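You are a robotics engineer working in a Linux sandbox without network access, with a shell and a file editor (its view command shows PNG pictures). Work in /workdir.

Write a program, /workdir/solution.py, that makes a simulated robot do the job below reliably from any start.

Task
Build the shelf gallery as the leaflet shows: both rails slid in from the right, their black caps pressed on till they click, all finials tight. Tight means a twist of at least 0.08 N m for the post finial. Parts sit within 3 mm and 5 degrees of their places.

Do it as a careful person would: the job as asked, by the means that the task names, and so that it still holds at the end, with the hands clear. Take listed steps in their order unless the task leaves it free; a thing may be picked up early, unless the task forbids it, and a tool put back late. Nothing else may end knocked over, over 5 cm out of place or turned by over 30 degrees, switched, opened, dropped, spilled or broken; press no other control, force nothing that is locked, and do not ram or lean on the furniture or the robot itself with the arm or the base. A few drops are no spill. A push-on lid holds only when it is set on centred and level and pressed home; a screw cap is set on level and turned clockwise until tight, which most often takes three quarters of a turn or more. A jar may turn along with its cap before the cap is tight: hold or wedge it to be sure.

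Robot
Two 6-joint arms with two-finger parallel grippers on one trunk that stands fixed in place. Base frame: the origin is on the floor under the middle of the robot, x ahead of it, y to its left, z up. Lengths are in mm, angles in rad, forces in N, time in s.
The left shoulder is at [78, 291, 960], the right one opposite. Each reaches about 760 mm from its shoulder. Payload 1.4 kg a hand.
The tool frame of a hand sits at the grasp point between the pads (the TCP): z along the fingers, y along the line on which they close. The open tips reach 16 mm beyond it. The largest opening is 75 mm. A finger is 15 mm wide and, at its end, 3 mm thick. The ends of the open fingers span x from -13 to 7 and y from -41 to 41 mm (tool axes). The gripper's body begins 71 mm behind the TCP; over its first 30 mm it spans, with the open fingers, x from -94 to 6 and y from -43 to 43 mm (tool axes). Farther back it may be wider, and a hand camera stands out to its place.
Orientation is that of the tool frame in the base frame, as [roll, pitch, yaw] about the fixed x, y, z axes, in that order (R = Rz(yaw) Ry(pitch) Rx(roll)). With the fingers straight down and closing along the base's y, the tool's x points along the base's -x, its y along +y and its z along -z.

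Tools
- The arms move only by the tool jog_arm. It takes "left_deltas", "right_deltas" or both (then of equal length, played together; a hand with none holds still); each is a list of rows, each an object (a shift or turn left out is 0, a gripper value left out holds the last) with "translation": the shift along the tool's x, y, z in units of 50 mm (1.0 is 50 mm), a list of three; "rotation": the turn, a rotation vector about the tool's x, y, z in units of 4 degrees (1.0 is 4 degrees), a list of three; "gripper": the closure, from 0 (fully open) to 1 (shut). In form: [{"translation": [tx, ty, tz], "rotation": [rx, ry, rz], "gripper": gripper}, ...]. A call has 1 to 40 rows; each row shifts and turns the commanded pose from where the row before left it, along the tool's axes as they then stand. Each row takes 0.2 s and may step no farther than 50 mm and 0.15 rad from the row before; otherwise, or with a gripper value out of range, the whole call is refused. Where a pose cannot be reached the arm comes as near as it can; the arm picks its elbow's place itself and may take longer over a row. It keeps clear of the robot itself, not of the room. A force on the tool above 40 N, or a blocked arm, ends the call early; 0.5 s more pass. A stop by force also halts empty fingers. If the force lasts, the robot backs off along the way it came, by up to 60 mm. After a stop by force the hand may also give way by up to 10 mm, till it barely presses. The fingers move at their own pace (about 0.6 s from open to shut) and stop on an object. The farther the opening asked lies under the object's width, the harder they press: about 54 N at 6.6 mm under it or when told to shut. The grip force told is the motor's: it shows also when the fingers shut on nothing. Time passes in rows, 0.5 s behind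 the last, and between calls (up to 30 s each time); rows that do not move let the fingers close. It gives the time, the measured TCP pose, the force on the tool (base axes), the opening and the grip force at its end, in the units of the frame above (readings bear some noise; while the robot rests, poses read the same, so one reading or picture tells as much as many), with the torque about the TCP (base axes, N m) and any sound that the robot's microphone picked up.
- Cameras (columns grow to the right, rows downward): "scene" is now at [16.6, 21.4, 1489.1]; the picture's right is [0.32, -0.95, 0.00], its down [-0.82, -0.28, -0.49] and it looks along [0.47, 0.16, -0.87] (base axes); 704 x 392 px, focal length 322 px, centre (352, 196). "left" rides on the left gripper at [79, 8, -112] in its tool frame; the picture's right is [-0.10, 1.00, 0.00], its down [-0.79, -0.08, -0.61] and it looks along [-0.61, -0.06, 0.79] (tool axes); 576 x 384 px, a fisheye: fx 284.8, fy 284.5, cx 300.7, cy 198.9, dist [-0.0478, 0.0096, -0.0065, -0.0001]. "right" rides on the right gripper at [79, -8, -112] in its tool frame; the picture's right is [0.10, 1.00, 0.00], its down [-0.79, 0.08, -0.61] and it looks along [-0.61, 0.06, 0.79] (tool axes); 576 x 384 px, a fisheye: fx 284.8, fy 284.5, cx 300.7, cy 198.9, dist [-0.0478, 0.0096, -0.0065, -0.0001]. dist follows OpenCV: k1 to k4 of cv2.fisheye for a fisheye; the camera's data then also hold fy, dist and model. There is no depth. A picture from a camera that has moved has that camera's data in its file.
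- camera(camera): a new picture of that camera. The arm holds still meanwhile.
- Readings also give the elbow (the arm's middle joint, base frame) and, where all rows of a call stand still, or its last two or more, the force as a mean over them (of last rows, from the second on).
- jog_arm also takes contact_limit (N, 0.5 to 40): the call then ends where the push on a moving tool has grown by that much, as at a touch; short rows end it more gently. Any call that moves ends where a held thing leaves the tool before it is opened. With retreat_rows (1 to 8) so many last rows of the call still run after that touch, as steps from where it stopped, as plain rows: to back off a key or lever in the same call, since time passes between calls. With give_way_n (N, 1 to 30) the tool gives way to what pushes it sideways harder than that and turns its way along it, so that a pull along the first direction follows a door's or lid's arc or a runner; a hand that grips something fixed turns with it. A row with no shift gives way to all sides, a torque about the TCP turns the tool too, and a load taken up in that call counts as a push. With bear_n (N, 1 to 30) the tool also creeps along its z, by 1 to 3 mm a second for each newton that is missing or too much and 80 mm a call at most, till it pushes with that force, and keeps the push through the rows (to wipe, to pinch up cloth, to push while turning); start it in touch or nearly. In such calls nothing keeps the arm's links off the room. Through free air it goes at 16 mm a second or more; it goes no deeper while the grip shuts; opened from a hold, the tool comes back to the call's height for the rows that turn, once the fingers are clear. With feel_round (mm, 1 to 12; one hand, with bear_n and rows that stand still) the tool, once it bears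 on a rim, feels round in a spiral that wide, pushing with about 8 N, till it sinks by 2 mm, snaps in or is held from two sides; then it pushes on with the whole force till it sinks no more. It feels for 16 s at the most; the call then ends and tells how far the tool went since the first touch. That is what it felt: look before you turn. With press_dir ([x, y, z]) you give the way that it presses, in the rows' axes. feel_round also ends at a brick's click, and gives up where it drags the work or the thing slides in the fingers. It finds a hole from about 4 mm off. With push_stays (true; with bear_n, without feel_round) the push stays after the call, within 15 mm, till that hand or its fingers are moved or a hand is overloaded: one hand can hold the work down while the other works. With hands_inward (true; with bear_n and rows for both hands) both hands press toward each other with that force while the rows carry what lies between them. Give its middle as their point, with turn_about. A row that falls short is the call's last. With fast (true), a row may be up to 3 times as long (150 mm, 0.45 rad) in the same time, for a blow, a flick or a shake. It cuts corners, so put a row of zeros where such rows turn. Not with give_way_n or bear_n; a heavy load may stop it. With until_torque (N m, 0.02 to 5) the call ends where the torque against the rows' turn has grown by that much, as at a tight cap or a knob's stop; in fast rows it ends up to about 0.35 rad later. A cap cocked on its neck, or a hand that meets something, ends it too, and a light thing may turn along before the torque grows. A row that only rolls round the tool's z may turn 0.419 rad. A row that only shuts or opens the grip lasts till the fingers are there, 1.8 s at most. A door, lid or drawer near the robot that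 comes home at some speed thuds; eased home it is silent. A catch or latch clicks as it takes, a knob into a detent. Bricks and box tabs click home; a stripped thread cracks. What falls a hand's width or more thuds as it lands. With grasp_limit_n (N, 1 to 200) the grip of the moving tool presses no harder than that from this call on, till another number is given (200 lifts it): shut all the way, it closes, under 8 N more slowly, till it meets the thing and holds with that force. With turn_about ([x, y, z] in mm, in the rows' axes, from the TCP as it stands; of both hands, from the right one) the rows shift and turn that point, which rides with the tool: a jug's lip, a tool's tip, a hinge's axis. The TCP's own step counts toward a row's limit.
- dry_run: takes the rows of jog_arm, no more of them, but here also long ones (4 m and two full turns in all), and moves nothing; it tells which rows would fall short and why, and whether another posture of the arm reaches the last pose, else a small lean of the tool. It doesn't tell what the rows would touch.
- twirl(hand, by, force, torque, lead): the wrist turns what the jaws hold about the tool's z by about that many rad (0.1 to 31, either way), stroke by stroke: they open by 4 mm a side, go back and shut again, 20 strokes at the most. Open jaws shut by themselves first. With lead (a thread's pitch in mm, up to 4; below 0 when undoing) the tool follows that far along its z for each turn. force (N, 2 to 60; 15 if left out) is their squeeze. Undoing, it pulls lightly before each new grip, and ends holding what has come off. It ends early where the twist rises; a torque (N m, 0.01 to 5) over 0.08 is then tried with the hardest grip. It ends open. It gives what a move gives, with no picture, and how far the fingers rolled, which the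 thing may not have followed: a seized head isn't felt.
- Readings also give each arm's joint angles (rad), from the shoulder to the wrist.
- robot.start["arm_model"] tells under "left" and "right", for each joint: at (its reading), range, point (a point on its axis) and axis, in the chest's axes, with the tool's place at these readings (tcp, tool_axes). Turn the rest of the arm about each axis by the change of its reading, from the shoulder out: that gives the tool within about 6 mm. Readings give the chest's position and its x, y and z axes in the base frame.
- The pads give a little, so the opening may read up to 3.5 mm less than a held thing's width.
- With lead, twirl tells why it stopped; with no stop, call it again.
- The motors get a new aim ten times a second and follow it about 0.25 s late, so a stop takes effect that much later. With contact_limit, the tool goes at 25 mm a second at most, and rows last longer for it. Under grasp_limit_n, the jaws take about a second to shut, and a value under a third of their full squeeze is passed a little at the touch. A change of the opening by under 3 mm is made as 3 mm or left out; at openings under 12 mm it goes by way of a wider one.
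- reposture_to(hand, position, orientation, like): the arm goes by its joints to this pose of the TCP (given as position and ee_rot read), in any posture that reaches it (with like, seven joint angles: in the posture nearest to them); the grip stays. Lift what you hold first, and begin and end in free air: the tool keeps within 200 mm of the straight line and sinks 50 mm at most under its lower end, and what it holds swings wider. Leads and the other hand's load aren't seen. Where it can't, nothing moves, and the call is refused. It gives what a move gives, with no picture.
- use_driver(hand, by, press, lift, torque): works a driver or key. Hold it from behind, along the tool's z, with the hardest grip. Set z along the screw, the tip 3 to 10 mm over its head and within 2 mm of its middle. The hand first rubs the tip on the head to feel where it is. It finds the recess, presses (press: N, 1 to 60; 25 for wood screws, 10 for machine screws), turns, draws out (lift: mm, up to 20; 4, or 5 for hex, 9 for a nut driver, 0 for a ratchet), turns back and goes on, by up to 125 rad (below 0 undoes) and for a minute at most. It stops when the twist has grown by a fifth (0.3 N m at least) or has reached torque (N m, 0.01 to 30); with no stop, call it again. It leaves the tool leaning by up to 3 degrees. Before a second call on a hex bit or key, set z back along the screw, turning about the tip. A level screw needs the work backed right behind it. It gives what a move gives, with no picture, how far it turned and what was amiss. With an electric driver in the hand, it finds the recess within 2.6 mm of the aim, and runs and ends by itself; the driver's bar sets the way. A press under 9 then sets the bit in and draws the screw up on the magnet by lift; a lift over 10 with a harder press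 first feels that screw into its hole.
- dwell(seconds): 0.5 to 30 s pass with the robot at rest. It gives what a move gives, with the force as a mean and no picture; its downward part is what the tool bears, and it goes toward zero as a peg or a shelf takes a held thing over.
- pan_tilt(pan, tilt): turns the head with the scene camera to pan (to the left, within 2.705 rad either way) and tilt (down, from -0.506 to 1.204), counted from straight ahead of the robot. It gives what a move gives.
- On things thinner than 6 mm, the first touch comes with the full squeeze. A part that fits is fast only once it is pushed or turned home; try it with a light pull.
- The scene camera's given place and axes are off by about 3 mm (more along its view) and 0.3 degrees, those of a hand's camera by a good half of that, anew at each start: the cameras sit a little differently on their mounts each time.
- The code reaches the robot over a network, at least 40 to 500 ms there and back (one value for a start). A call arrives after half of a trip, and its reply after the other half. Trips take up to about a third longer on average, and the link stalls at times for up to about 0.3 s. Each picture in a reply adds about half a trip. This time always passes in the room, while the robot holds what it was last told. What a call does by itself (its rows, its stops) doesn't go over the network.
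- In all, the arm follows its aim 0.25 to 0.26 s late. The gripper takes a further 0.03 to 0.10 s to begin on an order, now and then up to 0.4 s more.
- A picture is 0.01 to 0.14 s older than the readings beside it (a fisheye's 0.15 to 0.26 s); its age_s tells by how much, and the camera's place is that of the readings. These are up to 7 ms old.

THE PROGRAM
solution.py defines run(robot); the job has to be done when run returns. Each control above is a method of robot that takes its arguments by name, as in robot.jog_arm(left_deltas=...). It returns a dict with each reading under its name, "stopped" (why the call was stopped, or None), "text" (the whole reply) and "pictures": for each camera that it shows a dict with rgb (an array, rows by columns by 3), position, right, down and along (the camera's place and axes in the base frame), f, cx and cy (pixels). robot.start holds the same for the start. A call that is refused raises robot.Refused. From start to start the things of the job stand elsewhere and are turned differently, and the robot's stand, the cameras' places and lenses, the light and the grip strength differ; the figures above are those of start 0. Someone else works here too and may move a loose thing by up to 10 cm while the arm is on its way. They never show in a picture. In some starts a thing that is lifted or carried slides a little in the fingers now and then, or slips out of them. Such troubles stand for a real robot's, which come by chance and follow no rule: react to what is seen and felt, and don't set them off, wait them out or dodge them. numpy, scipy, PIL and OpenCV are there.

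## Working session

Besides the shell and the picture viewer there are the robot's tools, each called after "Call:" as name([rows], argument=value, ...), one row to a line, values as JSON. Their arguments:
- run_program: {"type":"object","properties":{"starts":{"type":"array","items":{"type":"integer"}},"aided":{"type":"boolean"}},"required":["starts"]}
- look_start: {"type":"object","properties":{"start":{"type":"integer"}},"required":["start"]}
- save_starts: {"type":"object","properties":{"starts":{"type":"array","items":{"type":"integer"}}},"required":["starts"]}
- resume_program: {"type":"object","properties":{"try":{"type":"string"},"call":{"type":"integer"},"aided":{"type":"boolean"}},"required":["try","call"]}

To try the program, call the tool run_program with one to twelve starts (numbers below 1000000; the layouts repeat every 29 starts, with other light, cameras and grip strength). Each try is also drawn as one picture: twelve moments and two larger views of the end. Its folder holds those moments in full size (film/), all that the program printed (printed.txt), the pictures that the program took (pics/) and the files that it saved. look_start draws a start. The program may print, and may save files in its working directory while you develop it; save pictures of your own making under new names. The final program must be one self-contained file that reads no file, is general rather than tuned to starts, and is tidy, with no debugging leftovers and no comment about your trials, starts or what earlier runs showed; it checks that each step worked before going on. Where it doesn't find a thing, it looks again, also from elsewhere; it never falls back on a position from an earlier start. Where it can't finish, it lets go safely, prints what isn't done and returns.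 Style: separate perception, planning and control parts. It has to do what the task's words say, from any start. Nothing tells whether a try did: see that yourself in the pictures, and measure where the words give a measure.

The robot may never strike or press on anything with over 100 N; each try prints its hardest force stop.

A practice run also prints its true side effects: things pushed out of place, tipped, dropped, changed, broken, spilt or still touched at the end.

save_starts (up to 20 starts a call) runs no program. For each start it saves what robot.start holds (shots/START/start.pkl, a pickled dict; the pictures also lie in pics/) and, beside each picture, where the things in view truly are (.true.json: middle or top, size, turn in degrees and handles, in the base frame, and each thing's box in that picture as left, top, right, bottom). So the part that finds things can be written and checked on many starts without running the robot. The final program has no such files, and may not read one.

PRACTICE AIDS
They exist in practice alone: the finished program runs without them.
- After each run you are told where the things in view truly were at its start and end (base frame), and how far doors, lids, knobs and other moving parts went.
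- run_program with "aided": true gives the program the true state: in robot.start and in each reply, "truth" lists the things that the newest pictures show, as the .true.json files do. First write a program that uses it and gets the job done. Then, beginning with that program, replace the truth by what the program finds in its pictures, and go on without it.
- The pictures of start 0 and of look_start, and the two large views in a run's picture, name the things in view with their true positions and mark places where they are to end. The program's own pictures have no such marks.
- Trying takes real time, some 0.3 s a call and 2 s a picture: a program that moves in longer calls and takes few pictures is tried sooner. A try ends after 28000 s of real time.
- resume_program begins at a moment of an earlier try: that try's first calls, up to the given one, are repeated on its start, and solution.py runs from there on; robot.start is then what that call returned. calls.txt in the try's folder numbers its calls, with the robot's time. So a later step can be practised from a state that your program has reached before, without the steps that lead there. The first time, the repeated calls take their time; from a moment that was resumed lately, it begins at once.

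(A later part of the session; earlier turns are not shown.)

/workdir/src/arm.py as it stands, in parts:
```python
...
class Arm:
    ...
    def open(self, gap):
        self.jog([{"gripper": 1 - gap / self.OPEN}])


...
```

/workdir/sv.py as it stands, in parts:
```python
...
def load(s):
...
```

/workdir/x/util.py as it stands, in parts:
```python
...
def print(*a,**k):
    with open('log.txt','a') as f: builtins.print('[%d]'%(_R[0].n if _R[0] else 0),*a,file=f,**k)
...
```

```bash
cd /workdir && cat src/grasp.py src/bench.py
```

```text
# ----------------------------------------------------------------------------
# Planning: grasps, and chains of grasps that bring a part to its place
# ----------------------------------------------------------------------------
class Grasps:
    """Tool poses in a part's frame: for each grasp, its copies under the part's symmetry."""

    def __init__(self, entries, spins):
        self.spins = np.radians(spins)
        self.tools = np.array([pose(rot_z(a)) for a in self.spins]) @ np.array([entry[0] for entry in entries])[:, None]
        self.widths, self.costs = (np.array([entry[k] for entry in entries]) for k in (1, 2))


def across(height, pitch, depth, spin=0):
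    """The fingers close across the axis at `height`, with that point `depth` beyond the TCP."""
    return pose(tool_down(math.radians(spin), math.radians(pitch)), UP * height) @ pose(p=-UP * depth)


def astride(height, pitch, overlap):
    """Like `across`, with the fingertips reaching `overlap` past the axis where the pitch allows."""
    axis = across(height, pitch, 0)[2, :3]
    past = unit(UP - axis * axis[2])
    return across(height, pitch, np.clip(((FINGERTIPS @ past).max() - overlap) / max(past[2], 0.05), 6, 16))


def over_post(pitch):
    """Across a finial, with the fingertips just clear of the post under it."""
    T = across(0, pitch, 9.5)
    return shifted(T, UP * (3.5 - apply(T, FINGERTIPS)[:, 2].min()))


def end_to_end(middle, depth, flip):
    return pose(tool_axes(vec(1, 0, 0), UP * flip), vec(-depth, 0, middle))


FINGERTIPS = np.array([(x, y, 16.0) for x in (-4.4, 6.5) for y in (-3, 3)])
ALL_ROUND = range(0, 360, 8)
GRASPS = {
    POST: Grasps([(across(height, pitch, depth, spin), POST_WIDTH, cost) for spin in (0, 90) for pitch in range(-84, 85, 6)
                  for height, depth, cost in ((64, 0, 0.0), (76, 0, 0.3), (66, 8, 0.6), (80, 10, 2.0))], (0, 180)),
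    FINIAL: Grasps([(across(8, pitch, depth), FINIAL_WIDTH, cost) for pitch in range(-150, 151, 6)
                    for depth, cost in ((5, 0.0), (9.5, 0.5))] +
                   [(end_to_end(16, 9, flip), 31.8, 2.0) for flip in (1, -1)], ALL_ROUND),
    CAP: Grasps([(astride(height, pitch, 4.3), 15.2, cost) for pitch in range(-174, 181, 6)
                 for height, cost in ((11, 0.0), (14, 0.5))] +
                [(end_to_end(12, 10, flip), CAP_LENGTH, 2.0) for flip in (1, -1)], ALL_ROUND),
    RAIL: Grasps([(astride(height, side * pitch, overlap), 7.8, cost + extra) for side in (1, -1) for pitch in range(48, 133, 7)
                  for height, cost in ((150, 0.0), (176, 0.7), (120, 1.0)) for overlap, extra in ((10, 0), (4, 1))],
                 ALL_ROUND)}
TURNING = Grasps([(over_post(pitch), FINIAL_WIDTH, 0.0) for pitch in range(-60, 79, 6)], ALL_ROUND)
FINGER_ROOM = 16.0
APPROACH = 35.0
HOP_COST = 4.0


def with_approach(tools):
    """Tool poses (..., 4, 4), those from which the fingers close in on them, and those a little above."""
    back, above = tools.copy(), tools.copy()
    back[..., :3, 3] -= APPROACH * tools[..., :3, 2]
    above[..., 2, 3] += 20
    return [tools, back, above]


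def rate_tools(room, stages, gap, reserve=1.0):
    """Cost of taking the tool through stages (each n poses); inf where less than the reserve of room is left."""
    margin = np.min([joint_margin(room.model.rough_joints(tools)) for tools in stages], axis=0)
    cost = np.full(len(margin), np.inf)
    index, clear = np.flatnonzero(margin > 0.025 * reserve), np.inf
    for tools in stages:
        if len(index):
            clear = np.minimum(clear, room.hand_clearance(tools[index], gap))
            index, clear = index[clear > 3 * reserve], clear[clear > 3 * reserve]
    if len(index):
        axes = stages[0][index, :3, :3]
        cost[index] = (4 * ramp(margin[index], 0.3, 0) ** 2 + 4 * ramp(clear, 12, 3) ** 2 +
                       1.5 * (1 + axes[:, 2, 2]) + 4 * axes[:, 2, 1] ** 2)
    return cost


def rate_grasps(room, grasps, poses, stages=with_approach):
    """Cost of each grasp's copies, for a part that passes through the poses."""
    cost = np.full(grasps.tools.shape[:2], np.inf)
    tools = poses[0] @ grasps.tools
    for width in np.unique(grasps.widths):
        mask = (grasps.widths == width)[:, None] & (tools[..., 2, 2] < -0.1)
        passed = stages(tools[mask]) + [T @ grasps.tools[mask] for T in poses[1:]]
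        cost[mask] = rate_tools(room, passed, width + FINGER_ROOM)
    return cost


class Hop:
    """One arm takes a part with the tool at `grasp` in the part's frame, and brings the part to `target`."""

    def __init__(self, side, grasp, width, target, stance, cost):
        self.side, self.grasp, self.width, self.target, self.stance, self.cost = side, grasp, width, target, stance, cost


def plan_hop(rooms, thing, goal_costs, resting_places):
    """The first hop of the cheapest chain to the goal, or None.

    `goal_costs` holds each arm's costs of the grasps there; `resting_places()` yields (pose, stance) pairs."""
    grasps = GRASPS[thing.kind]
    here = {side: rate_grasps(room, grasps, [thing.pose]) for side, room in rooms.items()}
    nowhere = np.full(grasps.tools.shape[:2], np.inf)
    places = [(thing.pose, thing.stance), (None, None)]
    costs = [[here[side].min(1) for side in rooms], [goal_costs.get(side, nowhere).min(1) for side in rooms]]
    if np.min(np.sum(costs, axis=0) + grasps.costs) > 1.5 * HOP_COST:
        for T, stance in resting_places():
            places.append((T, stance))
            costs.append([rate_grasps(room, grasps, [T]).min(1) for room in rooms.values()])
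    costs = np.array(costs) + grasps.costs / 2
    edges = np.array([(one + costs).min((1, 2)) for one in costs]) + HOP_COST
    edges[:, 2:] += [1.5 * (stance.name == "upright" and thing.kind is POST) for _, stance in places[2:]]
    total, following = dijkstra(edges.T, indices=1, return_predecessors=True)
    if not np.isfinite(total[0]):
        return None
    arm, grasp = np.unravel_index((costs[0] + costs[following[0]]).argmin(), costs[0].shape)
    side = list(rooms)[arm]
    return Hop(side, grasps.tools[grasp, here[side][grasp].argmin()], grasps.widths[grasp], *places[following[0]], total[0])


STAGING_AIMS = [(370, 0), (330, 170), (330, -170), (450, 330), (450, -330)]


def resting_places(thing, things, clutter, area):
    """Poses in which a part may be set down, free on the table or on the rail rest, near a few handy spots."""
    others = [t for t in things if t is not thing]
    room = Room(None, others, clutter)
    xy = np.stack(np.meshgrid(np.arange(max(area[0][0] + 55, 250), 620, 12.0), np.arange(-480, 480, 12.0)), -1).reshape(-1, 2)
    ground = ground_height([t for t in others if t.kind is RAIL_REST], xy)
    free = np.linalg.norm(xy[:, None] - room.beads[:, :2], axis=-1).min(1, initial=100.0)
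    for radius in (90, 75, 60, 45, 30, 15):
        around = xy[:, None] + ring(radius, 0, 16)[:, :2]
        uneven = np.maximum(ground_height(others, around), clutter.height(around)) != ground[:, None]
        free[uneven.any(1)] = np.minimum(free, radius - 15)[uneven.any(1)]
    free[ground_height(others, xy) != ground] = 0
    for aim in STAGING_AIMS:
        k = (np.linalg.norm(xy - aim, axis=1) - 3 * np.minimum(free, 70) + 1e4 * (free < 25)).argmin()
        for stance in thing.kind.stances:
            for turn in np.radians(np.arange(0, 360, 30)) if stance.name == "lying" or thing.kind is POST else [0.0]:
                for local in stance.poses[:2 if thing.kind is POST and stance.name == "lying" else 1]:
                    T = pose(rot_z(turn), vec(*xy[k], ground[k])) @ local
                    if not stance.on_table and room.part_clearance(thing.kind, shifted(T, 12 * UP)[None])[0] > 6:
                        yield T, stance


def plan_standoff(room, T, gap):
    """A pose straight back from the tool pose T, if possible with the fingers well clear of everything."""
    tools = np.array([shifted(T, -d * T[:3, 2]) for d in np.arange(APPROACH - 10, 101, 10)])
    clear = np.where(joint_margin(room.model.rough_joints(tools)) > 0.03, room.hand_clearance(tools, gap), -1e3)
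    return tools[np.minimum(clear, TRAVEL_CLEARANCE).argmax()]


def give_under(model, tools, point, force):
    """How far (rad) the softest joint gives when the tool exerts a force at a point."""
    gives = []
    for q in model.rough_joints(tools):
        _, origins, axes = arm_chain(model.side, q + model.offsets)
        gives.append(np.abs((np.cross(axes, point - origins) @ force / 1000) / JOINT_STIFFNESS).max())
    return np.array(gives)


def rate_pressing(room, grasps, poses, force):
    """Like `rate_grasps`, for a part that is to be pressed on with a force at the first of the poses."""
    cost = rate_grasps(room, grasps, poses)
    for grasp in np.flatnonzero(np.isfinite(cost.min(1))):
        tool = poses[0] @ grasps.tools[grasp, cost[grasp].argmin()]
        cost[grasp] += 8 * give_under(room.model, tool[None], poses[0][:3, 3], force)[0]
    return cost


def plan_stroke(rooms, seat):
    """The longest easy clockwise stroke round a finial at the pose `seat`: a side, and tool poses in the seat's frame."""
    best = 1.0, None, None
    for side, room in rooms.items():
        for tools, cost in zip(TURNING.tools, rate_grasps(room, TURNING, [seat])):
            for first in np.flatnonzero(np.isfinite(cost)):
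                order = (first - np.arange(len(cost))) % len(cost)
                worth = np.cumsum(1 - cost[order] / 4.5)
                if worth.max() > best[0]:
                    best = worth.max(), side, tools[order[:worth.argmax() + 1]]
    return best[1:]


def plan_prod(room, points, way, force):
    """A cost, and tool poses with the shut fingertips behind each of the points, to push along `way`."""
    axes = np.array([tool_down(math.radians(yaw), math.radians(lean)) @ rot_z(math.radians(spin))
                     for yaw in range(0, 360, 12) for lean in range(0, 76, 12) for spin in range(0, 360, 45)])
    axes = axes[axes[:, :, 2] @ way > -0.1]
    tips = FINGERTIPS @ axes.swapaxes(1, 2)
    reach = tips.mean(1) + np.outer((tips @ way).max(1) - tips.mean(1) @ way, way)
    stages = [np.array([pose(R, point - r) for R, r in zip(axes, reach)]) for point in points]
    cost = rate_tools(room, stages + with_approach(stages[0])[1:], 0.0)
    usable = np.isfinite(cost)
    cost[usable] += 25 * give_under(room.model, stages[-1][usable], points[-1], force * way) - 2 * axes[usable, :, 2] @ way
    return cost.min(), [tools[cost.argmin()] for tools in stages]


# ----------------------------------------------------------------------------
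# Control: both arms at the table, looking and travelling
# ----------------------------------------------------------------------------
def stand(x, y, z, yaw, lean):
    return pose(tool_down(math.radians(yaw), math.radians(lean)), vec(x, y, z))


PARKING = {"left": stand(260, 470, 990, 35, 5), "right": stand(260, -470, 990, -35, 5)}
LOOKOUTS = {"left": [stand(*p) for p in ((330, 200, 930, -15, 25), (300, 80, 900, -10, 0), (450, 130, 890, -50, 20),
                                         (540, 250, 900, -60, 40), (590, 400, 900, 0, 45), (480, 360, 890, 50, 15),
                                         (420, 570, 900, 20, 30), (290, 480, 900, 45, 0), (270, 320, 900, -5, 0))],
            "right": [stand(*p) for p in ((350, -80, 930, 25, 25), (300, -110, 900, 10, 0), (440, 0, 890, 60, 30),
                                          (540, -130, 900, 60, 40), (590, -230, 900, 0, 45), (470, -150, 890, -35, 15),
                                          (430, -360, 900, 70, 30), (380, -330, 900, 5, 15))]}


class Bench:
    """The arms, and what is known of the things on the table. `fast` holds the seats that are finished."""

    def __init__(self, robot):
        self.robot = robot
        self.arms = {side: Arm(robot, side) for side in ARM_BASE}
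        self.things, self.board, self.area, self.clutter = [], None, None, None
        self.fast, self.tours = set(), 0

    def other(self, arm):
        return self.arms["left" if arm.side == "right" else "right"]

    @staticmethod
    def sweep(arm, T):
        """Moves between poses that are high over the table."""
        arm.swing(joint_steps([arm.q, arm.joints_for(T)], 0.05)[1:])

    def tour(self, arm):
        """Views from all round the table; each further tour takes them from somewhat other places."""
        views, sway = [], self.tours * 2.4
        for T in LOOKOUTS[arm.side]:
            if self.tours:
                T = pose(rot_z(0.3 * math.sin(sway)) @ T[:3, :3], T[:3, 3] + 25 * heading(sway) + 15 * UP)
            if joint_margin(arm.model.joints(T)) > 0.03 or not self.tours:
                if self.board is None:
                    self.sweep(arm, T)
                    views.append(arm.look())
                elif self.try_travel(arm, T, arm.OPEN):
                    views.append(self.look(arm))
        return views

    def calibrate(self):
        """Finds the board, and on it the errors of both arms. Returns the views taken."""
        views = []
        for arm in self.arms.values():
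            self.sweep(self.other(arm), PARKING[self.other(arm).side])
            own = self.tour(arm)
            fit_mount(arm.model, own[:4])
            arm.model.calibrated = True
            views += own
        self.tours += 1
        for view in views:
            view.update()
        board = calibrate_on_board(views, board_guesses(views))
        if board is None:
            raise Astray("the board is not to be seen")
        for arm in self.arms.values():
            arm.locate(arm.read)
        self.board, self.area = Thing(BOARD, board, BOARD.stances[0]), table_area(views)
        self.things = [self.board]
        return views

    def review(self):
        """Finds the board again, checks the parts on it that aren't fast and forgets the loose ones. Returns the views."""
        views = []
        for arm in self.arms.values():
            if arm.held is None:
                self.park(self.other(arm))
                views += self.tour(arm)
        self.tours += 1
        if not views or not refind_board(views, self.things, self.board):
            raise Astray("the board is not to be seen")
        for part in self.things:
            if part.parent is self.board and part.seat not in self.fast:
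                self.place(part, sight_in_seat(best_views(views, part, 4), self.things, part, self.outs_for(part)))
        self.things = [self.board] + [t for t in self.things if t.parent is not None]
        return views

    def survey(self):
        """Looks over the table with the hand cameras and finds the kit."""
        views = self.calibrate() if self.board is None else self.review()
        for kind in (HOLDER, RAIL_REST, CAP_REST, RAIL, POST, FINIAL, CAP):
            wanted = kind.count - sum(t.kind is kind for t in self.things)
            self.things += find(views, self.things, kind, wanted, self.area) if wanted else []
        self.clutter = self.clutter or Clutter(views, self.things, self.area)

    @staticmethod
    def outs_for(part):
        """From where to search for a part along its seat's axis."""
        out = part.seat.out(part.local)
        return {max(round(out + d), 0) for d in ((-16, -8, 0, 8, 16) if part.kind is RAIL else (-4, 0, 4))}

    def place(self, part, out):
        """Notes how far a part stands out of its seat; None means that it isn't there."""
        if out is None:
            part.attach(None)
            part.seat = None
        else:
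            part.parent, part.local = self.board, part.seat.at(out)

    def room(self, arm, without=(), alone=False):
        things = [t for t in self.things if t not in without and t is not arm.held]
        return Room(arm.model, things, self.clutter, None if alone else self.other(arm))

    def try_travel(self, arm, T, gap=None):
        """Brings the tool to T if there is a clear route; an empty hand changes its opening to `gap` on the way."""
        goal, widest, room = arm.joints_for(T), max(arm.gap, gap or 0), self.room(arm)
        route = plan_route(room, arm.q, goal, widest, arm.held) if room.other_clearance(T[None])[0] > 10 else None
        if route is not None:
            path = joint_steps([arm.q] + route, 0.03)
            clear = minimum_filter1d(room.clearance(path, widest, arm.held), 5)
            arm.swing(path[1:], np.clip(clear / 70, 0.2, 1.0 if arm.held is None else 0.7)[1:], gap)
        return route is not None

    def travel(self, arm, T, gap=None):
        """Brings the tool to T; an idle arm that is in the way is parked first."""
        other = self.other(arm)
        if not self.try_travel(arm, T, gap):
            if other.held is None and not self.parked(other):
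                self.try_travel(other, PARKING[other.side])
            if not self.try_travel(arm, T, gap):
                raise Setback("no clear way for the %s arm" % arm.side)

    def parked(self, arm):
        return pose_gap(arm.pose, PARKING[arm.side])[0] < 50

    def park(self, arm):
        if not self.parked(arm):
            self.travel(arm, PARKING[arm.side])

    def make_way(self, arm, tools):
        """Parks the other arm if it is near any of the tool poses that this one is about to pass."""
        if self.room(arm).other_clearance(np.array(tools)).min() < 20:
            self.park(self.other(arm))

    def press_both(self, pushes):
        """Takes both arms to their pushes at once."""
        rows = {arm: arm.press_rows([push], 0.4) for arm, push in pushes.items()}
        count = max(map(len, rows.values()))
        rows = {arm: own + [{}] * (count - len(own)) for arm, own in rows.items()}
        reply = self.robot.jog_arm(**{arm.side + "_deltas": own for arm, own in rows.items()})
        for arm, own in rows.items():
            arm.follow(own, reply)
        if reply["stopped"]:
            raise Setback(reply["stopped"])

    def look(self, arm):
        return arm.look(self.other(arm).bodies())

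    def watch(self, arm, points, without=(), known=np.zeros((3, 3)), axis=np.zeros(3), enough=1.0):
        """Views of some points, for which the arm finds itself lookouts till their place is known well enough."""
        bodies = [(t.shape, t.pose) for t in self.things if t not in without] + self.other(arm).bodies()
        views = []
        while len(views) < 2 and doubt(known, axis) > enough:
            for T, then in plan_lookouts(self.room(arm), arm.pose, points, bodies, known, axis):
                if doubt(then, axis) < 0.8 * doubt(known, axis) and self.try_travel(arm, T, arm.OPEN):
                    views.append(self.look(arm))
                    known = then
                    break
            else:
                break
        return views

    def inspect(self, arm, part):
        """How far a part stands out of its seat, as this arm sees it from close by."""
        way = self.board.pose[:3, :3] @ part.seat.way
        points = apply(part.pose, ring(6, {POST: 50, RAIL: 4}.get(part.kind, 12), 4))
        views = self.watch(arm, points, [part], 20 * (np.eye(3) - np.outer(way, way)), enough=1.1)
        out = sight_in_seat(views or [self.look(arm)], self.things, part, self.outs_for(part))
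        if out is None:
            raise Astray("the %s is not to be seen in its place" % part.seat.name)
        self.place(part, out)
        return out
```

```bash
cd /workdir && cat src/handle.py src/fitting.py src/job.py
```

```text
# ----------------------------------------------------------------------------
# Control: taking, carrying and setting down parts
# ----------------------------------------------------------------------------
class Handler(Bench):
    """Brings parts into the hand that can fit them."""

    def on_table(self, thing, slack=1.0):
        return Freedom(thing, vec(4, 4, 1.2) * slack, (0.6, 0.6, slack * min(8.0, 200 / thing.shape.radius)))

    def in_hand(self, thing):
        flat = thing.kind in (POST, RAIL)
        return Freedom(thing, (2.5, 0.8, 2.5), (0.8, 2.5, 0.8) if flat else (2, 5, 2), thing.parent.pose)

    def take(self, thing, hop):
        arm, gap = self.arms[hop.side], hop.width + FINGER_ROOM
        self.travel(arm, plan_standoff(self.room(arm, alone=True), thing.pose @ hop.grasp, gap), gap)
        survey = Survey([self.look(arm)], [self.on_table(thing)], self.things, (12, 6, 3.5, 2.5))
        if not survey.confirms(thing, 0.45):
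            raise Astray("the %s is not where it was" % thing.kind.name)
        survey.commit()
        T = thing.pose @ hop.grasp
        arm.settle(shifted(T, -min(pose_gap(T, arm.pose)[0], 30) * T[:3, 2]), 2.0, 2)
        for rise in (0, 1.5, 3, 4.5):
            arm.settle(shifted(T, rise * UP), 1.2, 4, pace=0.25)
            arm.grip()
            print('   grip', d6(T, arm.pose), 'gap', arm.gap)
            if arm.gap < hop.width + 1.5:
                break
            arm.open(gap)
        if not hop.width - 4.5 < arm.gap < hop.width + 1.5:
            self.let_go(arm, gap)
            raise Astray("the fingers missed the %s" % thing.kind.name)
        unaligned = untwist(inverse(arm.pose) @ T) * vec(1, 0, 1, 0, 1, 0)
        way = UP if thing.seat is None else self.board.pose[:3, :3] @ thing.seat.way
        thing.parent, thing.local, thing.seat, arm.held = arm, twist(unaligned) @ inverse(hop.grasp), None, thing
        arm.move(shifted(T, 25 * way), 0.25)

    def let_go(self, arm, gap, out=None):
        """Opens the fingers without load on them and draws them back; a part is left so far `out` of its seat."""
        arm.relax()
        thing, arm.held = arm.held, None
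        if thing is not None:
            self.place(thing, out)
        arm.open(gap)
        arm.move(plan_standoff(self.room(arm), arm.pose, gap), 0.25)

    def set_down(self, thing, hop):
        arm = self.arms[hop.side]
        grasps = inverse(thing.local)
        spins = np.array([pose(rot_z(a)) for a in GRASPS[thing.kind].spins])
        targets = hop.target @ spins
        cost = rate_tools(self.room(arm, alone=True), with_approach(targets @ grasps), hop.width + FINGER_ROOM, 0.0)
        if not np.isfinite(cost.min()):
            raise Setback("no way to set the %s down" % thing.kind.name)
        T = targets[cost.argmin()] @ grasps
        self.travel(arm, shifted(T, 25 * UP))
        arm.settle(shifted(T, 5 * UP), 1.5, 3, pace=0.25)
        arm.press(Push(shifted(T, -UP), -1.5 * UP, apply(T @ thing.local, thing.shape.middle)), pace=0.15)
        self.let_go(arm, hop.width + FINGER_ROOM)
        thing.pose, thing.stance = shifted(hop.target, (thing.pose - hop.target)[:3, 3] * vec(1, 1, 0)), hop.stance

    def plan(self, thing, goal_costs):
        rooms = {side: self.room(arm, [thing], alone=True) for side, arm in self.arms.items()}
        return plan_hop(rooms, thing, goal_costs, lambda: resting_places(thing, self.things, self.clutter, self.area))

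    def seated(self, seat):
        return next((t for t in self.things if t.seat is seat and t.parent is self.board), None)

    def fetch(self, seat, rate):
        """Passes a part on till an arm holds it in a way that suits the seat; returns that arm.

        `rate(room)` gives the costs of the grasps at the seat for the room's arm."""
        for arm in self.arms.values():
            if arm.held is not None:
                return arm
        parts = [self.seated(seat)] if self.seated(seat) else [t for t in self.things if t.kind is seat.kind and t.parent is None]
        if not parts:
            raise Astray("no loose %s is to be seen" % seat.kind.name)
        goal_costs = {side: rate(self.room(arm, parts[:1] * bool(parts[0].seat), alone=True)) for side, arm in self.arms.items()}
        for _ in range(4):
            hops = [(hop, part) for part in parts for hop in [self.plan(part, goal_costs)] if hop is not None]
            if not hops:
                break
            hop, part = min(hops, key=lambda entry: entry[0].cost)
            self.take(part, hop)
            if hop.target is None:
                return self.arms[hop.side]
            self.set_down(part, hop)
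            parts = [part]
        raise Astray("no way to bring a %s to its place" % seat.kind.name)

    def best_spin(self, arm, seat, spins, outs):
        """Of like turns of the held part about its axis, the one that suits the arm best while it goes into the seat."""
        stages = [self.board.pose @ np.array([seat.at(out, a) for a in spins]) @ inverse(arm.held.local) for out in outs]
        cost = rate_tools(self.room(arm, alone=True), with_approach(stages[0]) + stages[1:], arm.gap + 10, 0.0)
        if not np.isfinite(cost.min()):
            raise Setback("the %s can't be brought to its place as it is held" % arm.held.kind.name)
        return spins[cost.argmin()]

    @contextlib.contextmanager
    def entering(self, arm, seat):
        """While the held part goes into a seat; after a setback it is taken out again."""
        part, begun, way = arm.held, arm.pose, self.board.pose[:3, :3] @ seat.way
        part.seat = seat
        try:
            yield
        except Setback:
            if arm.held is part and not arm.empty():
                arm.relax()
                arm.move(shifted(arm.pose, way * ((begun - arm.pose)[:3, 3] @ way + 10)), 0.2)
                part.seat = None
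            raise

    def gauge(self, arm, points, axis=None, enough=1.0):
        """The board's pose as this arm finds it near some points. A part that it holds is measured too,
        with the help of the other hand's camera, for going in along `axis`."""
        held, focus, views = arm.held, points.mean(0), []
        freedoms = [board_about(self.board, focus)]
        if held is not None:
            eye = (arm.pose @ arm.model.mount)[:3, 3]
            bodies = [(t.shape, t.pose) for t in self.things] + arm.bodies()[:2]
            own = self.look(arm)
            known = insight(eye, focus) * max(share_seen(eye, points, bodies), 0.3) * own.shows(points).mean()
            views = self.watch(self.other(arm), points, [held], known, axis, enough)
            freedoms.append(self.in_hand(held))
        survey = Survey([self.look(arm)] + views, freedoms, self.things, (12, 6, 3.5, 2.5))
        if not survey.confirms(self.board, 0.55):
            raise Astray("the board is not where it was")
        if held is not None:
            if not survey.confirms(held, 0.35):
                raise Setback("the %s is not in the hand as thought" % held.kind.name)
            held.pose = survey.pose_of(held)
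        frame = survey.pose_of(self.board)
        self.board.pose = self.board.pose @ twist(0.4 * untwist(inverse(self.board.pose) @ frame) * vec(1, 1, 0, 0, 0, 1))
        return frame


# ----------------------------------------------------------------------------
# Control: fitting each kind of part
# ----------------------------------------------------------------------------
CAP_FORCES = (6, 11, 14, 17, 20, 23)
FINIAL_GRIP, FINIAL_TWIST = 35.0, 0.14
SEATED = 2.0


class Fitter(Handler):
    """A `frame` is the board's pose as one arm finds it."""

    def fit_post(self, seat):
        """The tenon's corner goes in first, is drawn into the socket's corner, and the post is then set upright."""
        frame, post = self.board.pose, self.seated(seat)
        if post is not None and seat.out(post.local) < SEATED:
            return
        arm = self.fetch(seat, lambda room: rate_grasps(room, GRASPS[POST], [frame @ seat.pose]))
        post, home = arm.held, seat.at(0, self.best_spin(arm, seat, (0, math.pi), (0, 40)))

        def tool(corner, tilt, inset, height):
            R = rot_exp(np.cross(UP, unit(corner)) * math.radians(tilt))
            return frame @ home @ pose(R, corner * (6.1 - inset) + UP * (TENON + height) - R @ corner * 5.7) @ inverse(post.local)

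        corners = vec((1, 1, 0), (1, -1, 0), (-1, 1, 0), (-1, -1, 0))
        stages = [np.array([tool(c, 8, 3.5, height) for c in corners]) for height in (0, 25)]
        corner = corners[rate_tools(self.room(arm, alone=True), stages, arm.gap, 0.0).argmin()]
        self.travel(arm, tool(corner, 8, 3.5, 25))
        arm.settle(tool(corner, 8, 3.5, 9), 1.5, 2, pace=0.25)
        frame = self.gauge(arm, apply(frame @ home, [UP * (TENON + h) for h in (2, 14, 35)]), UP, 1.4)
        inward, foot = (frame @ home)[:3, :3] @ unit(corner), apply(frame @ home, UP * TENON)
        with self.entering(arm, seat):
            arm.settle(tool(corner, 8, 3.5, 3), 1.0, 4)
            arm.press(Push(tool(corner, 8, 3.5, -1), -3 * UP, foot), Push(tool(corner, 8, 0, -3), 3 * inward - 3 * UP, foot),
                      Push(tool(corner, 0, 0.4, -8), inward - 3 * UP, foot), Push(tool(corner, 0, 0.4, -TENON), -10 * UP, foot))
            print('   post', d6(frame @ home, post.pose))
            if seat.out(inverse(frame) @ post.pose) > 9:
                raise Setback("the post did not go into its socket")
        self.let_go(arm, POST_WIDTH + FINGER_ROOM, 0.0)
        if self.inspect(arm, post) > SEATED:
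            raise Setback("the post stands proud of its socket")

    def fit_rail(self, seat):
        """A hand threads the rail through the first posts, lets go, and pushes it home by its head."""
        arm = self.nearest_arm(seat) if self.seated(seat) else self.thread_rail(seat)
        rail = self.seated(seat)
        for _ in range(3):
            out = self.inspect(arm, rail)
            if out < SEATED:
                return
            arm, pushes = self.poise(self.arms.values(), rail, [out] + [d for d in (179, 99, 19) if d < out - 10] + [0], 6.0)
            for push, left in zip(pushes[1:], [d for d in (179, 99, 19) if d < out - 10] + [0]):
                self.slide(arm, push.tool)
                self.place(rail, left)
            arm.press(pushes[-1].times(4))
            self.withdraw(arm, pushes[-1])
        raise Setback("the rail does not go home")

    def nearest_arm(self, seat):
        at = (self.board.pose @ seat.pose)[:3, 3]
        return min(self.arms.values(), key=lambda arm: np.linalg.norm(at - ARM_BASE[arm.side]))

    def thread_rail(self, seat):
        frame, before_post = self.board.pose, RAIL_LENGTH - RAIL_HEAD
        stages = (before_post + 10, 205)
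        arm = self.fetch(seat, lambda room: rate_grasps(room, GRASPS[RAIL], [frame @ seat.at(out) for out in stages]))
        rail, spin = arm.held, self.best_spin(arm, seat, np.radians(ALL_ROUND), stages)

        def tool(out):
            return frame @ seat.at(out, spin) @ inverse(rail.local)

        self.travel(arm, tool(before_post + 30))
        arm.settle(tool(before_post + 14), 1.5, 2, pace=0.25)
        frame = self.gauge(arm, apply(frame @ seat.pose, [UP * (RAIL_HEAD - d) for d in (2, 14, 40)]), frame[:3, 0])
        outs = np.arange(110.0, 215.0, 3.0)
        tools = np.array([tool(out) for out in outs])
        free = (self.room(arm, alone=True).hand_clearance(tools, 26.0) > 8) & (joint_margin(arm.model.rough_joints(tools)) > 0.03)
        last = outs[free.argmax()] if free.any() else outs[-1]
        self.make_way(arm, [tool(out) for out in np.linspace(before_post, last, 6)])
        with self.entering(arm, seat):
            arm.settle(tool(before_post + 4), 1.0, 4)
            for out in [before_post - d for d in (16, 96, 176) if before_post - d > last] + [last]:
                self.slide(arm, tool(out))
        self.let_go(arm, 26.0, seat.out(inverse(frame) @ rail.pose))
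        return arm

    def slide(self, arm, T):
        """Pushes a rail in a straight line till the tool is at T; where it sticks, feels round for the way on."""
        way = unit(T[:3, 3] - arm.pose[:3, 3])
        steps = np.linspace(0, 1, int(pose_gap(arm.pose, T)[0] / 25) + 2)[1:]
        arm.glide([arm.aim_for(arm.joints_for(blend(arm.pose, T, t)), Push(T, 0.4 * way).wrench) for t in steps], 0.25)
        if (T - arm.pose)[:3, 3] @ way > 9:
            print('   slide', d6(T, arm.pose), 'lag %.1f' % ((T - arm.pose)[:3, 3] @ way), arm.force)
            arm.feel(Push(shifted(T, -8 * way), way), 6.0)
            arm.press(Push(T, way))
        if (T - arm.pose)[:3, 3] @ way > 9:
            raise Astray("the rail does not slide")

    def poise(self, arms, rail, outs, force):
        """Brings the shut fingertips of one of the arms behind a rail's head.

        Returns that arm, and pushes of 1 N on the head with the rail so far out."""
        way = self.board.pose[:3, :3] @ -rail.seat.way
        heads = [(self.board.pose @ rail.seat.at(out))[:3, 3] - UP * out / 80 for out in [outs[0] + 12] + outs]
        plans = [(*plan_prod(self.room(arm, [rail], alone=True), heads, way, force), arm) for arm in arms]
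        cost, tools, arm = min(plans, key=lambda plan: plan[0])
        if not np.isfinite(cost):
            raise Setback("no way to push on the rail's head")
        self.make_way(arm, tools)
        self.travel(arm, plan_standoff(self.room(arm, alone=True), tools[0], 0.0), 0.0)
        believed = self.board.pose
        local = self.gauge(arm, np.array(heads[1:2])) @ inverse(believed)
        arm.settle(local @ tools[0], 1.0, 4, pace=0.25)
        return arm, [Push(local @ T, way, apply(local, head)) for T, head in zip(tools[1:], heads[1:])]

    def withdraw(self, arm, push):
        arm.relax()
        arm.move(shifted(arm.pose, -12 * push.wrench[:3]), 0.3)
        arm.move(plan_standoff(self.room(arm), arm.pose, arm.gap), 0.3)

    def fit_cap(self, seat):
        """One hand slips the cap over the rail's tip and presses till it snaps, while the other backs the rail's head."""
        frame, rail = self.board.pose, self.seated(RAIL_SEATS[CAP_SEATS.index(seat)])
        way, stages = frame[:3, :3] @ seat.way, (0, CAP_DEPTH + 20)
        arm = self.fetch(seat, lambda room: rate_pressing(room, GRASPS[CAP], [frame @ seat.at(out) for out in stages],
                                                          -CAP_FORCES[2] * way))
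        cap, spin = arm.held, self.best_spin(arm, seat, np.radians(ALL_ROUND), stages)

        def tool(out):
            return frame @ seat.at(out, spin) @ inverse(cap.local)

        def over_tip():
            return seat.out(inverse(frame) @ cap.pose) < CAP_DEPTH - 5

        self.travel(arm, tool(CAP_DEPTH + 20))
        arm.settle(tool(CAP_DEPTH + 9), 1.5, 2, pace=0.25)
        frame = self.gauge(arm, apply(frame @ seat.pose, np.vstack([ring(3, CAP_DEPTH + d, 3) for d in (1, 8)])), way)
        backer, (backing,) = self.poise([self.other(arm)], rail, [0], CAP_FORCES[2])
        backer.press(backing.times(3))
        with self.entering(arm, seat):
            arm.settle(tool(CAP_DEPTH + 3), 0.6, 6)
            arm.press(Push(tool(6), -0.3 * way), pace=0.1)
            print('   slipped on', d6(tool(0), arm.pose), over_tip(), 'backing', d6(backing.tool, backer.pose))
            if not over_tip():
                arm.feel(Push(tool(CAP_DEPTH - 3), -way), 5.0)
                arm.press(Push(tool(3), -way))
            if not over_tip():
                raise Setback("the cap does not go over the rail's tip")
            self.squeeze(arm, Push(tool(0), -way, apply(frame @ seat.pose, UP * CAP_DEPTH)), backing)
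        self.let_go(arm, 30.0, 0.0)
        self.fast.add(seat)
        self.withdraw(backer, backing)

    def squeeze(self, arm, pressing, backing):
        """Presses ever harder, against the other hand, till a snap is heard."""
        backer, snaps = self.other(arm), arm.snaps
        for force in CAP_FORCES:
            self.press_both({backer: backing.times(force + 3), arm: pressing.times(force)})
            print('   pressed', force, d6(pressing.tool, arm.pose)[:3], d6(backing.tool, backer.pose)[:3])
            if arm.snaps > snaps or pose_gap(backer.pose, backing.tool)[0] > 10:
                break
        for share in (0.6, 0.3, 0):
            self.press_both({backer: backing.times(share * force + 3), arm: pressing.times(share * force)})
        if arm.snaps == snaps:
            raise Setback("the cap did not snap on")

    def fit_finial(self, seat):
        """The finial is set on its stud, screwed down in strokes, and tried again once it is seen to be down."""
        if self.seated(seat) is None:
            self.set_on_stud(seat)
        finial, post = self.seated(seat), self.seated(POST_SEATS[FINIAL_SEATS.index(seat)])
        rooms = {side: self.room(arm, [finial, post], alone=True) for side, arm in self.arms.items()}
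        side, stroke = plan_stroke(rooms, self.board.pose @ seat.pose)
        if side is None:
            raise Setback("no way to turn the finial")
        arm = self.arms[side]
        print('   stroke', side, 8 * len(stroke) - 8, 'lean %.0f' % math.degrees(math.acos(-stroke[0][2, 2])))
        self.screw(arm, finial, stroke)
        if self.inspect(arm, finial) > SEATED:
            raise Setback("the finial is not down on its post")

    def set_on_stud(self, seat):
        frame, stages = self.board.pose, (THREAD_LENGTH, 35)
        arm = self.fetch(seat, lambda room: rate_grasps(room, GRASPS[FINIAL], [frame @ seat.at(THREAD_LENGTH)]))
        finial, spin = arm.held, self.best_spin(arm, seat, np.radians(ALL_ROUND), stages)

        def tool(out):
            return frame @ seat.at(out, spin) @ inverse(finial.local)

        self.travel(arm, tool(35))
        arm.settle(tool(15), 1.5, 2, pace=0.25)
        points = apply(frame @ seat.pose, np.vstack([ring(5, h, 3) for h in (7, 14)]))
        frame = self.gauge(arm, points, UP)
        with self.entering(arm, seat):
            for attempt in range(3):
                arm.settle(tool(11), 0.7, 5)
                bearing = Push(tool(THREAD_LENGTH - 1), -1.5 * UP, points.mean(0))
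                arm.press(bearing, pace=0.15)
                if attempt:
                    arm.feel(bearing, 4.0)
                frame = self.gauge(arm, points, UP)
                off = (inverse(frame @ seat.pose) @ finial.pose)[:3, 3]
                print('   set on', off)
                if np.hypot(*off[:2]) < 1.6 and off[2] < THREAD_LENGTH + 1.6:
                    break
                arm.move(shifted(arm.pose, 5 * UP), 0.25)
            else:
                raise Setback("the finial does not go over its stud")
        self.let_go(arm, FINIAL_WIDTH + FINGER_ROOM, THREAD_LENGTH)

    def screw(self, arm, finial, stroke):
        """Turns a finial till two strokes in a row have ended at the twist that counts as tight."""
        seat, gap = finial.seat, FINIAL_WIDTH + FINGER_ROOM
        tools = self.board.pose @ seat.pose @ stroke
        self.make_way(arm, tools)
        self.travel(arm, plan_standoff(self.room(arm, alone=True), tools[0], gap), gap)
        centre = self.gauge(arm, apply(self.board.pose @ seat.pose, [10 * UP])) @ seat.pose
        tools, axis = centre @ stroke, apply(centre, 10 * UP)
        step = pose_gap(tools[0], tools[1])[1] / (2 * math.pi)
        turns, needed, stops = 0.0, max(seat.out(finial.local), 0) / THREAD_PITCH, 0
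        while stops < 2:
            if turns > needed + 4:
                raise Astray("the finial does not get tight")
            arm.settle(tools[0], 1.0, 4, pace=0.25)
            before = d6(tools[0], arm.pose)[:3]
            arm.grip(FINIAL_GRIP if turns < needed + 2 else 200.0)
            if abs(arm.gap - FINIAL_WIDTH) > 3.5:
                raise Astray("the fingers missed the finial")
            after = d6(tools[0], arm.pose)[:3]
            stopped = arm.turn([Push(T, -1.5 * UP * (turns < 1), axis) for T in tools[1:]], FINIAL_TWIST)
            reached = np.argmin([pose_gap(T, arm.pose)[1] for T in tools])
            turns, stops = turns + max(reached, 2) * step, (stops + 1) * stopped
            if stopped or turns < 0.7: print('   turned %.2f' % turns, stopped, before, after, d6(tools[reached], arm.pose)[:3], arm.gap)
            arm.relax()
            arm.open(gap)
            if stops < 2:
                arm.glide([arm.aim_for(arm.joints_for(T)) for T in tools[reached::-1]])
        self.place(finial, 0.0)
        arm.move(plan_standoff(self.room(arm), arm.pose, gap), 0.25)


# ----------------------------------------------------------------------------
# The job: the leaflet's steps in their order, and getting over setbacks
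# ----------------------------------------------------------------------------
class Job(Fitter):
    TRIES = 6

    def steps(self):
        """Posts and finials go on from the end that is harder to reach."""
        def reach(seat):
            return min(np.linalg.norm((self.board.pose @ seat.pose)[:3, 3] - base) for base in ARM_BASE.values())

        order = -1 if self.board is not None and reach(POST_SEATS[-1]) > reach(POST_SEATS[0]) else 1
        return POST_SEATS[::order] + [RAIL_SEATS[0], CAP_SEATS[0], RAIL_SEATS[1], CAP_SEATS[1]] + FINIAL_SEATS[::order]

    def finish(self, seat):
        """Works at a seat, looking again where something is astray, till its part is fast. Returns whether it is."""
        fit = {POST: self.fit_post, RAIL: self.fit_rail, CAP: self.fit_cap, FINIAL: self.fit_finial}[seat.kind]
        self.fast.discard(seat)
        trouble = None
        for tried in range(self.TRIES):
            try:
                if trouble is not None:
                    self.recover(trouble, tried)
                if seat not in self.fast:
                    fit(seat)
                self.fast.add(seat)
                return True
            except (Setback, self.robot.Refused) as setback:
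                print("%s: %s" % (seat.name, setback))
                trouble = setback
        return False

    def clear(self, arm):
        """Takes the load off a hand; an empty one is drawn back from what it touches."""
        if arm.held is not None and arm.empty():
            part, arm.held = arm.held, None
            self.place(part, None if part.seat is None else max(part.seat.out(inverse(self.board.pose) @ part.pose), 0))
        arm.relax()
        if arm.held is None:
            if not arm.empty():
                arm.open(min(arm.gap + FINGER_ROOM, arm.OPEN))
            if self.room(arm).hand_clearance(arm.pose[None], arm.gap)[0] < 15:
                arm.move(plan_standoff(self.room(arm), arm.pose, arm.gap), 0.25)

    def put_down(self, arm):
        """Lays the part in the hand on a free spot."""
        part, room = arm.held, self.room(arm, alone=True)
        for T, stance in resting_places(part, self.things, self.clutter, self.area):
            with contextlib.suppress(Setback):
                return self.set_down(part, Hop(arm.side, None, arm.gap, T, stance, 0.0))

    def recover(self, trouble, tried):
        """Frees the hands. A part in the hand gets a second go before it is put down and taken anew."""
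        for arm in self.arms.values():
            self.clear(arm)
        holders = [arm for arm in self.arms.values() if arm.held is not None]
        if holders and tried % 2 == 0:
            self.put_down(holders[0])
        if isinstance(trouble, Astray) or tried > 1:
            self.survey()

    def work(self):
        for _ in range(3):
            with contextlib.suppress(Setback):
                self.survey()
                break
        if self.clutter is not None and all(self.finish(seat) for seat in self.steps()):
            for seat in RAIL_SEATS:
                self.finish(seat)

    def stand_back(self):
        for arm in self.arms.values():
            with contextlib.suppress(Setback, self.robot.Refused):
                self.clear(arm)
                if arm.held is not None:
                    self.put_down(arm)
        for arm in self.arms.values():
            with contextlib.suppress(Setback, self.robot.Refused):
                self.park(arm)


def run(robot):
    job = Job(robot)
    job.work()
    if job.clutter is not None:
        job.stand_back()
    missing = [seat.name for seat in job.steps() if seat not in job.fast]
    print("Not done: " + ", ".join(missing) if missing else "The shelf gallery is built.")
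```

Call:
resume_program(try="runs/028_start27", call=382)

```text
start 27: the program ran to its end; ended at 975 s after 66 calls; force stops 0; side effects: none; picture: runs/029_start27/film.png
truly, at the start (base frame, mm): oak shelf board middle [470.0, 150.0, 742.0], turned -90.0 degrees; gallery post middle [254.0, 548.0, 778.0], turned -153.0 degrees; gallery post middle [354.0, 579.0, 778.0], turned -107.0 degrees; gallery post middle [541.0, 419.0, 778.0], turned 9.0 degrees; gallery post middle [335.0, 222.0, 778.0], turned 175.0 degrees; gallery post middle [426.0, 397.0, 778.0], turned -100.0 degrees; gallery rail middle [266.0, 11.0, 750.0], turned 175.0 degrees; gallery rail middle [316.0, 7.0, 750.0], turned 175.0 degrees; post finial middle [504.0, -99.0, 740.0], turned -90.0 degrees; post finial middle [529.0, -228.0, 740.0], turned 109.0 degrees; post finial middle [451.0, -314.0, 740.0], turned 143.0 degrees; post finial middle [539.0, -156.0, 740.0], turned -172.0 degrees; post finial middle [583.0, -298.0, 740.0], turned -3.0 degrees; rail end cap middle [290.0, 476.0, 746.0], turned 142.0 degrees; rail end cap middle [330.0, 445.0, 746.0], turned 142.0 degrees; end cap rest middle [311.0, 460.0, 735.0], turned -128.0 degrees
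truly, at the end (base frame, mm): oak shelf board middle [470.0, 151.0, 742.0], turned -90.0 degrees; gallery post middle [425.0, 231.0, 785.0], turned 90.0 degrees; gallery post middle [425.0, 311.0, 785.0], turned -90.0 degrees; gallery post middle [425.0, 150.0, 785.0], turned 90.0 degrees; gallery post middle [425.0, -9.0, 785.0], turned 90.0 degrees; gallery post middle [425.0, 71.0, 785.0], turned -90.0 degrees; gallery rail middle [425.0, 157.0, 775.0], turned 180.0 degrees; gallery rail middle [425.0, 156.0, 807.0], turned -180.0 degrees; post finial middle [425.0, -9.0, 846.0], turned 154.0 degrees; post finial middle [529.0, -228.0, 740.0], turned 109.0 degrees; post finial middle [451.0, -314.0, 740.0], turned 143.0 degrees; post finial middle [539.0, -156.0, 740.0], turned -172.0 degrees; post finial middle [583.0, -298.0, 740.0], turned -3.0 degrees; rail end cap middle [425.0, 335.0, 807.0], turned -180.0 degrees; rail rest middle [291.0, 6.0, 740.0], turned -95.0 degrees; leaflet middle [788.0, 134.0, 863.0], turned -90.0 degrees
right hand would fall short: row 1, 2, 3, 4, 5, 6, 7, 8, 9, 10, 11, 12, 13, 14, 15, 16, 17, 18, 19, 20, 21, 22, 23, 24, 25, 26, 27, 28, 29, 30, 31, 32, 33, 34, 35 (row 1: the arm would meet the other arm; short by 31.0 mm and 0.192 rad; no clear posture reaches the last pose from here)
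```

```bash
cd /workdir && ls runs/029_start27 runs/029_start27/pics | head -30; cat runs/029_start27/log.txt | head; cat runs/029_start27/printed.txt | cut -c1-900; python -c "
import pickle,numpy as np
np.set_printoptions(precision=0,suppress=True,linewidth=200)
o=pickle.load(open('runs/029_start27/dry.pkl','rb'))
for L,P,t in o[:70:3]: print(np.degrees(L),np.degrees(P[0]),t[:60],'...',t[-170:])
"
```

```text
runs/029_start27:
calls.txt
dry.pkl
film
film.png
pics
printed.txt
scene.pkl
solution.py

runs/029_start27/pics:
434_scene.json
434_scene.png
right hand would fall short: row 1, 2, 3, 4, 5, 6, 7, 8, 9, 10, 11, 12, 13, 14, 15, 16, 17, 18, 19, 20, 21, 22, 23, 24, 25, 26, 27, 28, 29, 30, 31, 32, 33, 34, 35 (row 1: the arm would meet the other arm; short by 31.0 mm and 0.192 rad; no clear posture reaches the last pose from here)
[-21.  57.  41.  71.  18. -99.] [ 20.  42.  66.  13. -58.  63.] right hand would fall short: row 1, 2, 3, 4, 5, 6, 7, 8, 9,  ... 24, 25, 26, 27, 28, 29, 30, 31, 32, 33, 34, 35 (row 1: the arm would meet the other arm; short by 31.0 mm and 0.192 rad; no clear posture reaches the last pose from here)
[-21.  57.  41.  71.  18. -99.] [20. 11. 57. 57. 18. 23.] right hand would fall short: row 33, 34, 35 (row 33: the arm ... t's body; short by 14.0 mm and 0.035 rad; no clear posture reaches the last pose from here; it does with the tool turned by [-0.14, 0.122, 0.192] rad about the base axes)
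[-21.  57.  41.  71.  18. -99.] [ 20.  26.  79.  72.  52. -28.] right hand would fall short: row 1, 2, 3, 4, 14, 15, 16, 17, ... er arm; short by 182.0 mm and 1.728 rad; no clear posture reaches the last pose from here; it does with the tool turned by [-0.122, 0.227, -0.07] rad about the base axes)
[-21.  57.  41.  71.  18. -99.] [ 20.  49.  64.  71. -53. -33.] right hand would fall short: row 1, 2, 3, 4, 5, 6, 7, 8, 9,  ... her arm; short by 32.0 mm and 0.436 rad; no clear posture reaches the last pose from here; it does with the tool turned by [0.122, 0.175, -0.157] rad about the base axes)
[-21.  57.  41.  71.  18. -99.] [ 20.  44.  62.  76. -16. -79.] right hand would fall short: row 11, 12, 13, 14, 15, 16, 17, ... e other arm; short by 4.0 mm and 0.017 rad; no clear posture reaches the last pose from here; it does with the tool turned by [0.0, 0.262, 0.017] rad about the base axes)
[-21.  57.  41.  71.  18. -99.] [ 20.  34.  64.  66.  51. -47.] right hand would fall short: row 1, 2, 3, 4, 5, 13, 14, 15,  ... er arm; short by 201.0 mm and 1.885 rad; no clear posture reaches the last pose from here; it does with the tool turned by [-0.052, 0.244, 0.087] rad about the base axes)
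[-21.  57.  41.  71.  18. -99.] [ 20.  27.  76.  78.   7. -48.] right hand would fall short: row 14, 15, 16, 17, 18, 19, 20, ... other arm; short by 9.0 mm and 0.017 rad; no clear posture reaches the last pose from here; it does with the tool turned by [-0.07, 0.244, 0.017] rad about the base axes)
[-21.  57.  41.  71.  18. -99.] [ 20.  38.  86.  69. -43. -19.] right hand would fall short: row 1, 2, 3, 4, 5, 6, 7, 35 (ro ... d would fall short: row 1, 2, 3, 4, 5, 6, 7, 35 (row 1: the arm would meet the other arm; short by 7.0 mm and 0.105 rad; no clear posture reaches the last pose from here)
[ -17.   61.   36.   72.   20. -111.] [20. 25. 66. 70. 46.  2.] right hand would fall short: row 18, 19, 20, 21, 22, 23, 24, ... her arm; short by 8.0 mm and 0.017 rad; no clear posture reaches the last pose from here; it does with the tool turned by [-0.157, 0.209, -0.052] rad about the base axes)
[ -17.   61.   36.   72.   20. -111.] [ 20.  20.  82.  47. -49.  96.] right hand would fall short: row 4, 5, 6, 7, 8, 9, 10, 11, 1 ... 3, 24, 25, 26, 27, 28, 29, 30, 31, 32, 33, 34, 35 (row 4: the arm would meet the other arm; short by 4.0 mm and 0.0 rad; no clear posture reaches the last pose from here)
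[ -17.   61.   36.   72.   20. -111.] [ 20.  19.  73.  14.  27. -82.] right hand would fall short: row 32, 33, 34, 35 (row 32: the ... 's body; short by 10.0 mm and 0.017 rad; no clear posture reaches the last pose from here; it does with the tool turned by [-0.349, 0.157, 0.349] rad about the base axes)
[ -17.   61.   36.   72.   20. -111.] [ 20.  46.  78.  46.  35. -81.] right hand would fall short: row 1, 2, 3, 4, 5, 6, 7, 8, 9,  ... other arm; short by 128.0 mm and 2.566 rad; no clear posture reaches the last pose from here; it does with the tool turned by [0.14, 0.14, 0.175] rad about the base axes)
[ -17.   61.   36.   72.   20. -111.] [ 20.  40.  89.  74. -52.  67.] right hand would fall short: row 1, 2, 3, 4, 5, 6, 31, 32, 3 ... ort: row 1, 2, 3, 4, 5, 6, 31, 32, 33, 34, 35 (row 1: the arm would meet the other arm; short by 199.0 mm and 1.571 rad; no clear posture reaches the last pose from here)
[ -17.   61.   36.   72.   20. -111.] [ 20.  45.  68.  64.   8. -81.] right hand would fall short: row 1, 2, 3, 12, 13, 14, 15, 16 ... ther arm; short by 81.0 mm and 2.618 rad; no clear posture reaches the last pose from here; it does with the tool turned by [0.349, 0.367, 0.157] rad about the base axes)
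[ -11.   41.   73.   49.   19. -122.] [ 20.  51.  82.  67.  60. -30.] right hand would fall short: row 1, 2, 3, 4, 5, 6, 7, 8, 9,  ... ther arm; short by 108.0 mm and 1.902 rad; no clear posture reaches the last pose from here; it does with the tool turned by [-0.035, 0.524, 0.0] rad about the base axes)
[ -11.   41.   73.   49.   19. -122.] [ 20.  38.  79.  73. -50.  39.] right hand would fall short: row 29, 30, 31, 32, 33, 34, 35  ... fall short: row 29, 30, 31, 32, 33, 34, 35 (row 29: the arm would meet the robot's body; short by 11.0 mm and 0.035 rad; no clear posture reaches the last pose from here)
[ -11.   41.   73.   49.   19. -122.] [ 20.  14.  65.  50. -13.  98.] right hand would fall short: row 12, 13, 14, 15, 16, 17, 18, ... 1, 22, 23, 24, 25, 26, 27, 28, 32, 33, 34, 35 (row 12: the arm would meet the other arm; short by 17.0 mm and 0.035 rad; no clear posture reaches the last pose from here)
[ -11.   41.   73.   49.   19. -122.] [20. 33. 74. 26. 30. 29.] right hand would fall short: row 9, 10, 11, 12, 13, 14, 15,  ... her arm; short by 22.0 mm and 0.035 rad; no clear posture reaches the last pose from here; it does with the tool turned by [-0.105, 0.157, 0.175] rad about the base axes)
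[ -11.   41.   73.   49.   19. -122.] [ 20.  19.  95.  16.  -9. -21.] right hand would fall short: row 16, 17, 18, 19, 20, 21, 22, ... other arm; short by 7.0 mm and 0.017 rad; no clear posture reaches the last pose from here; it does with the tool turned by [-0.14, 0.105, 0.209] rad about the base axes)
[ -11.   41.   73.   49.   19. -122.] [ 20.  37.  90.  63. -47.  25.] right hand would fall short: row 30, 31, 32, 33, 34, 35 (row ... ould fall short: row 30, 31, 32, 33, 34, 35 (row 30: the arm would meet the robot's body; short by 5.0 mm and 0.017 rad; no clear posture reaches the last pose from here)
[ -11.   41.   73.   49.   19. -122.] [20. 45. 62. 78. 21.  6.] right hand would fall short: row 15, 16, 17, 18, 19, 20, 21, ... her arm; short by 12.0 mm and 0.035 rad; no clear posture reaches the last pose from here; it does with the tool turned by [-0.017, 0.262, 0.017] rad about the base axes)cat: runs/029_start27/log.txt: No such file or directory
```

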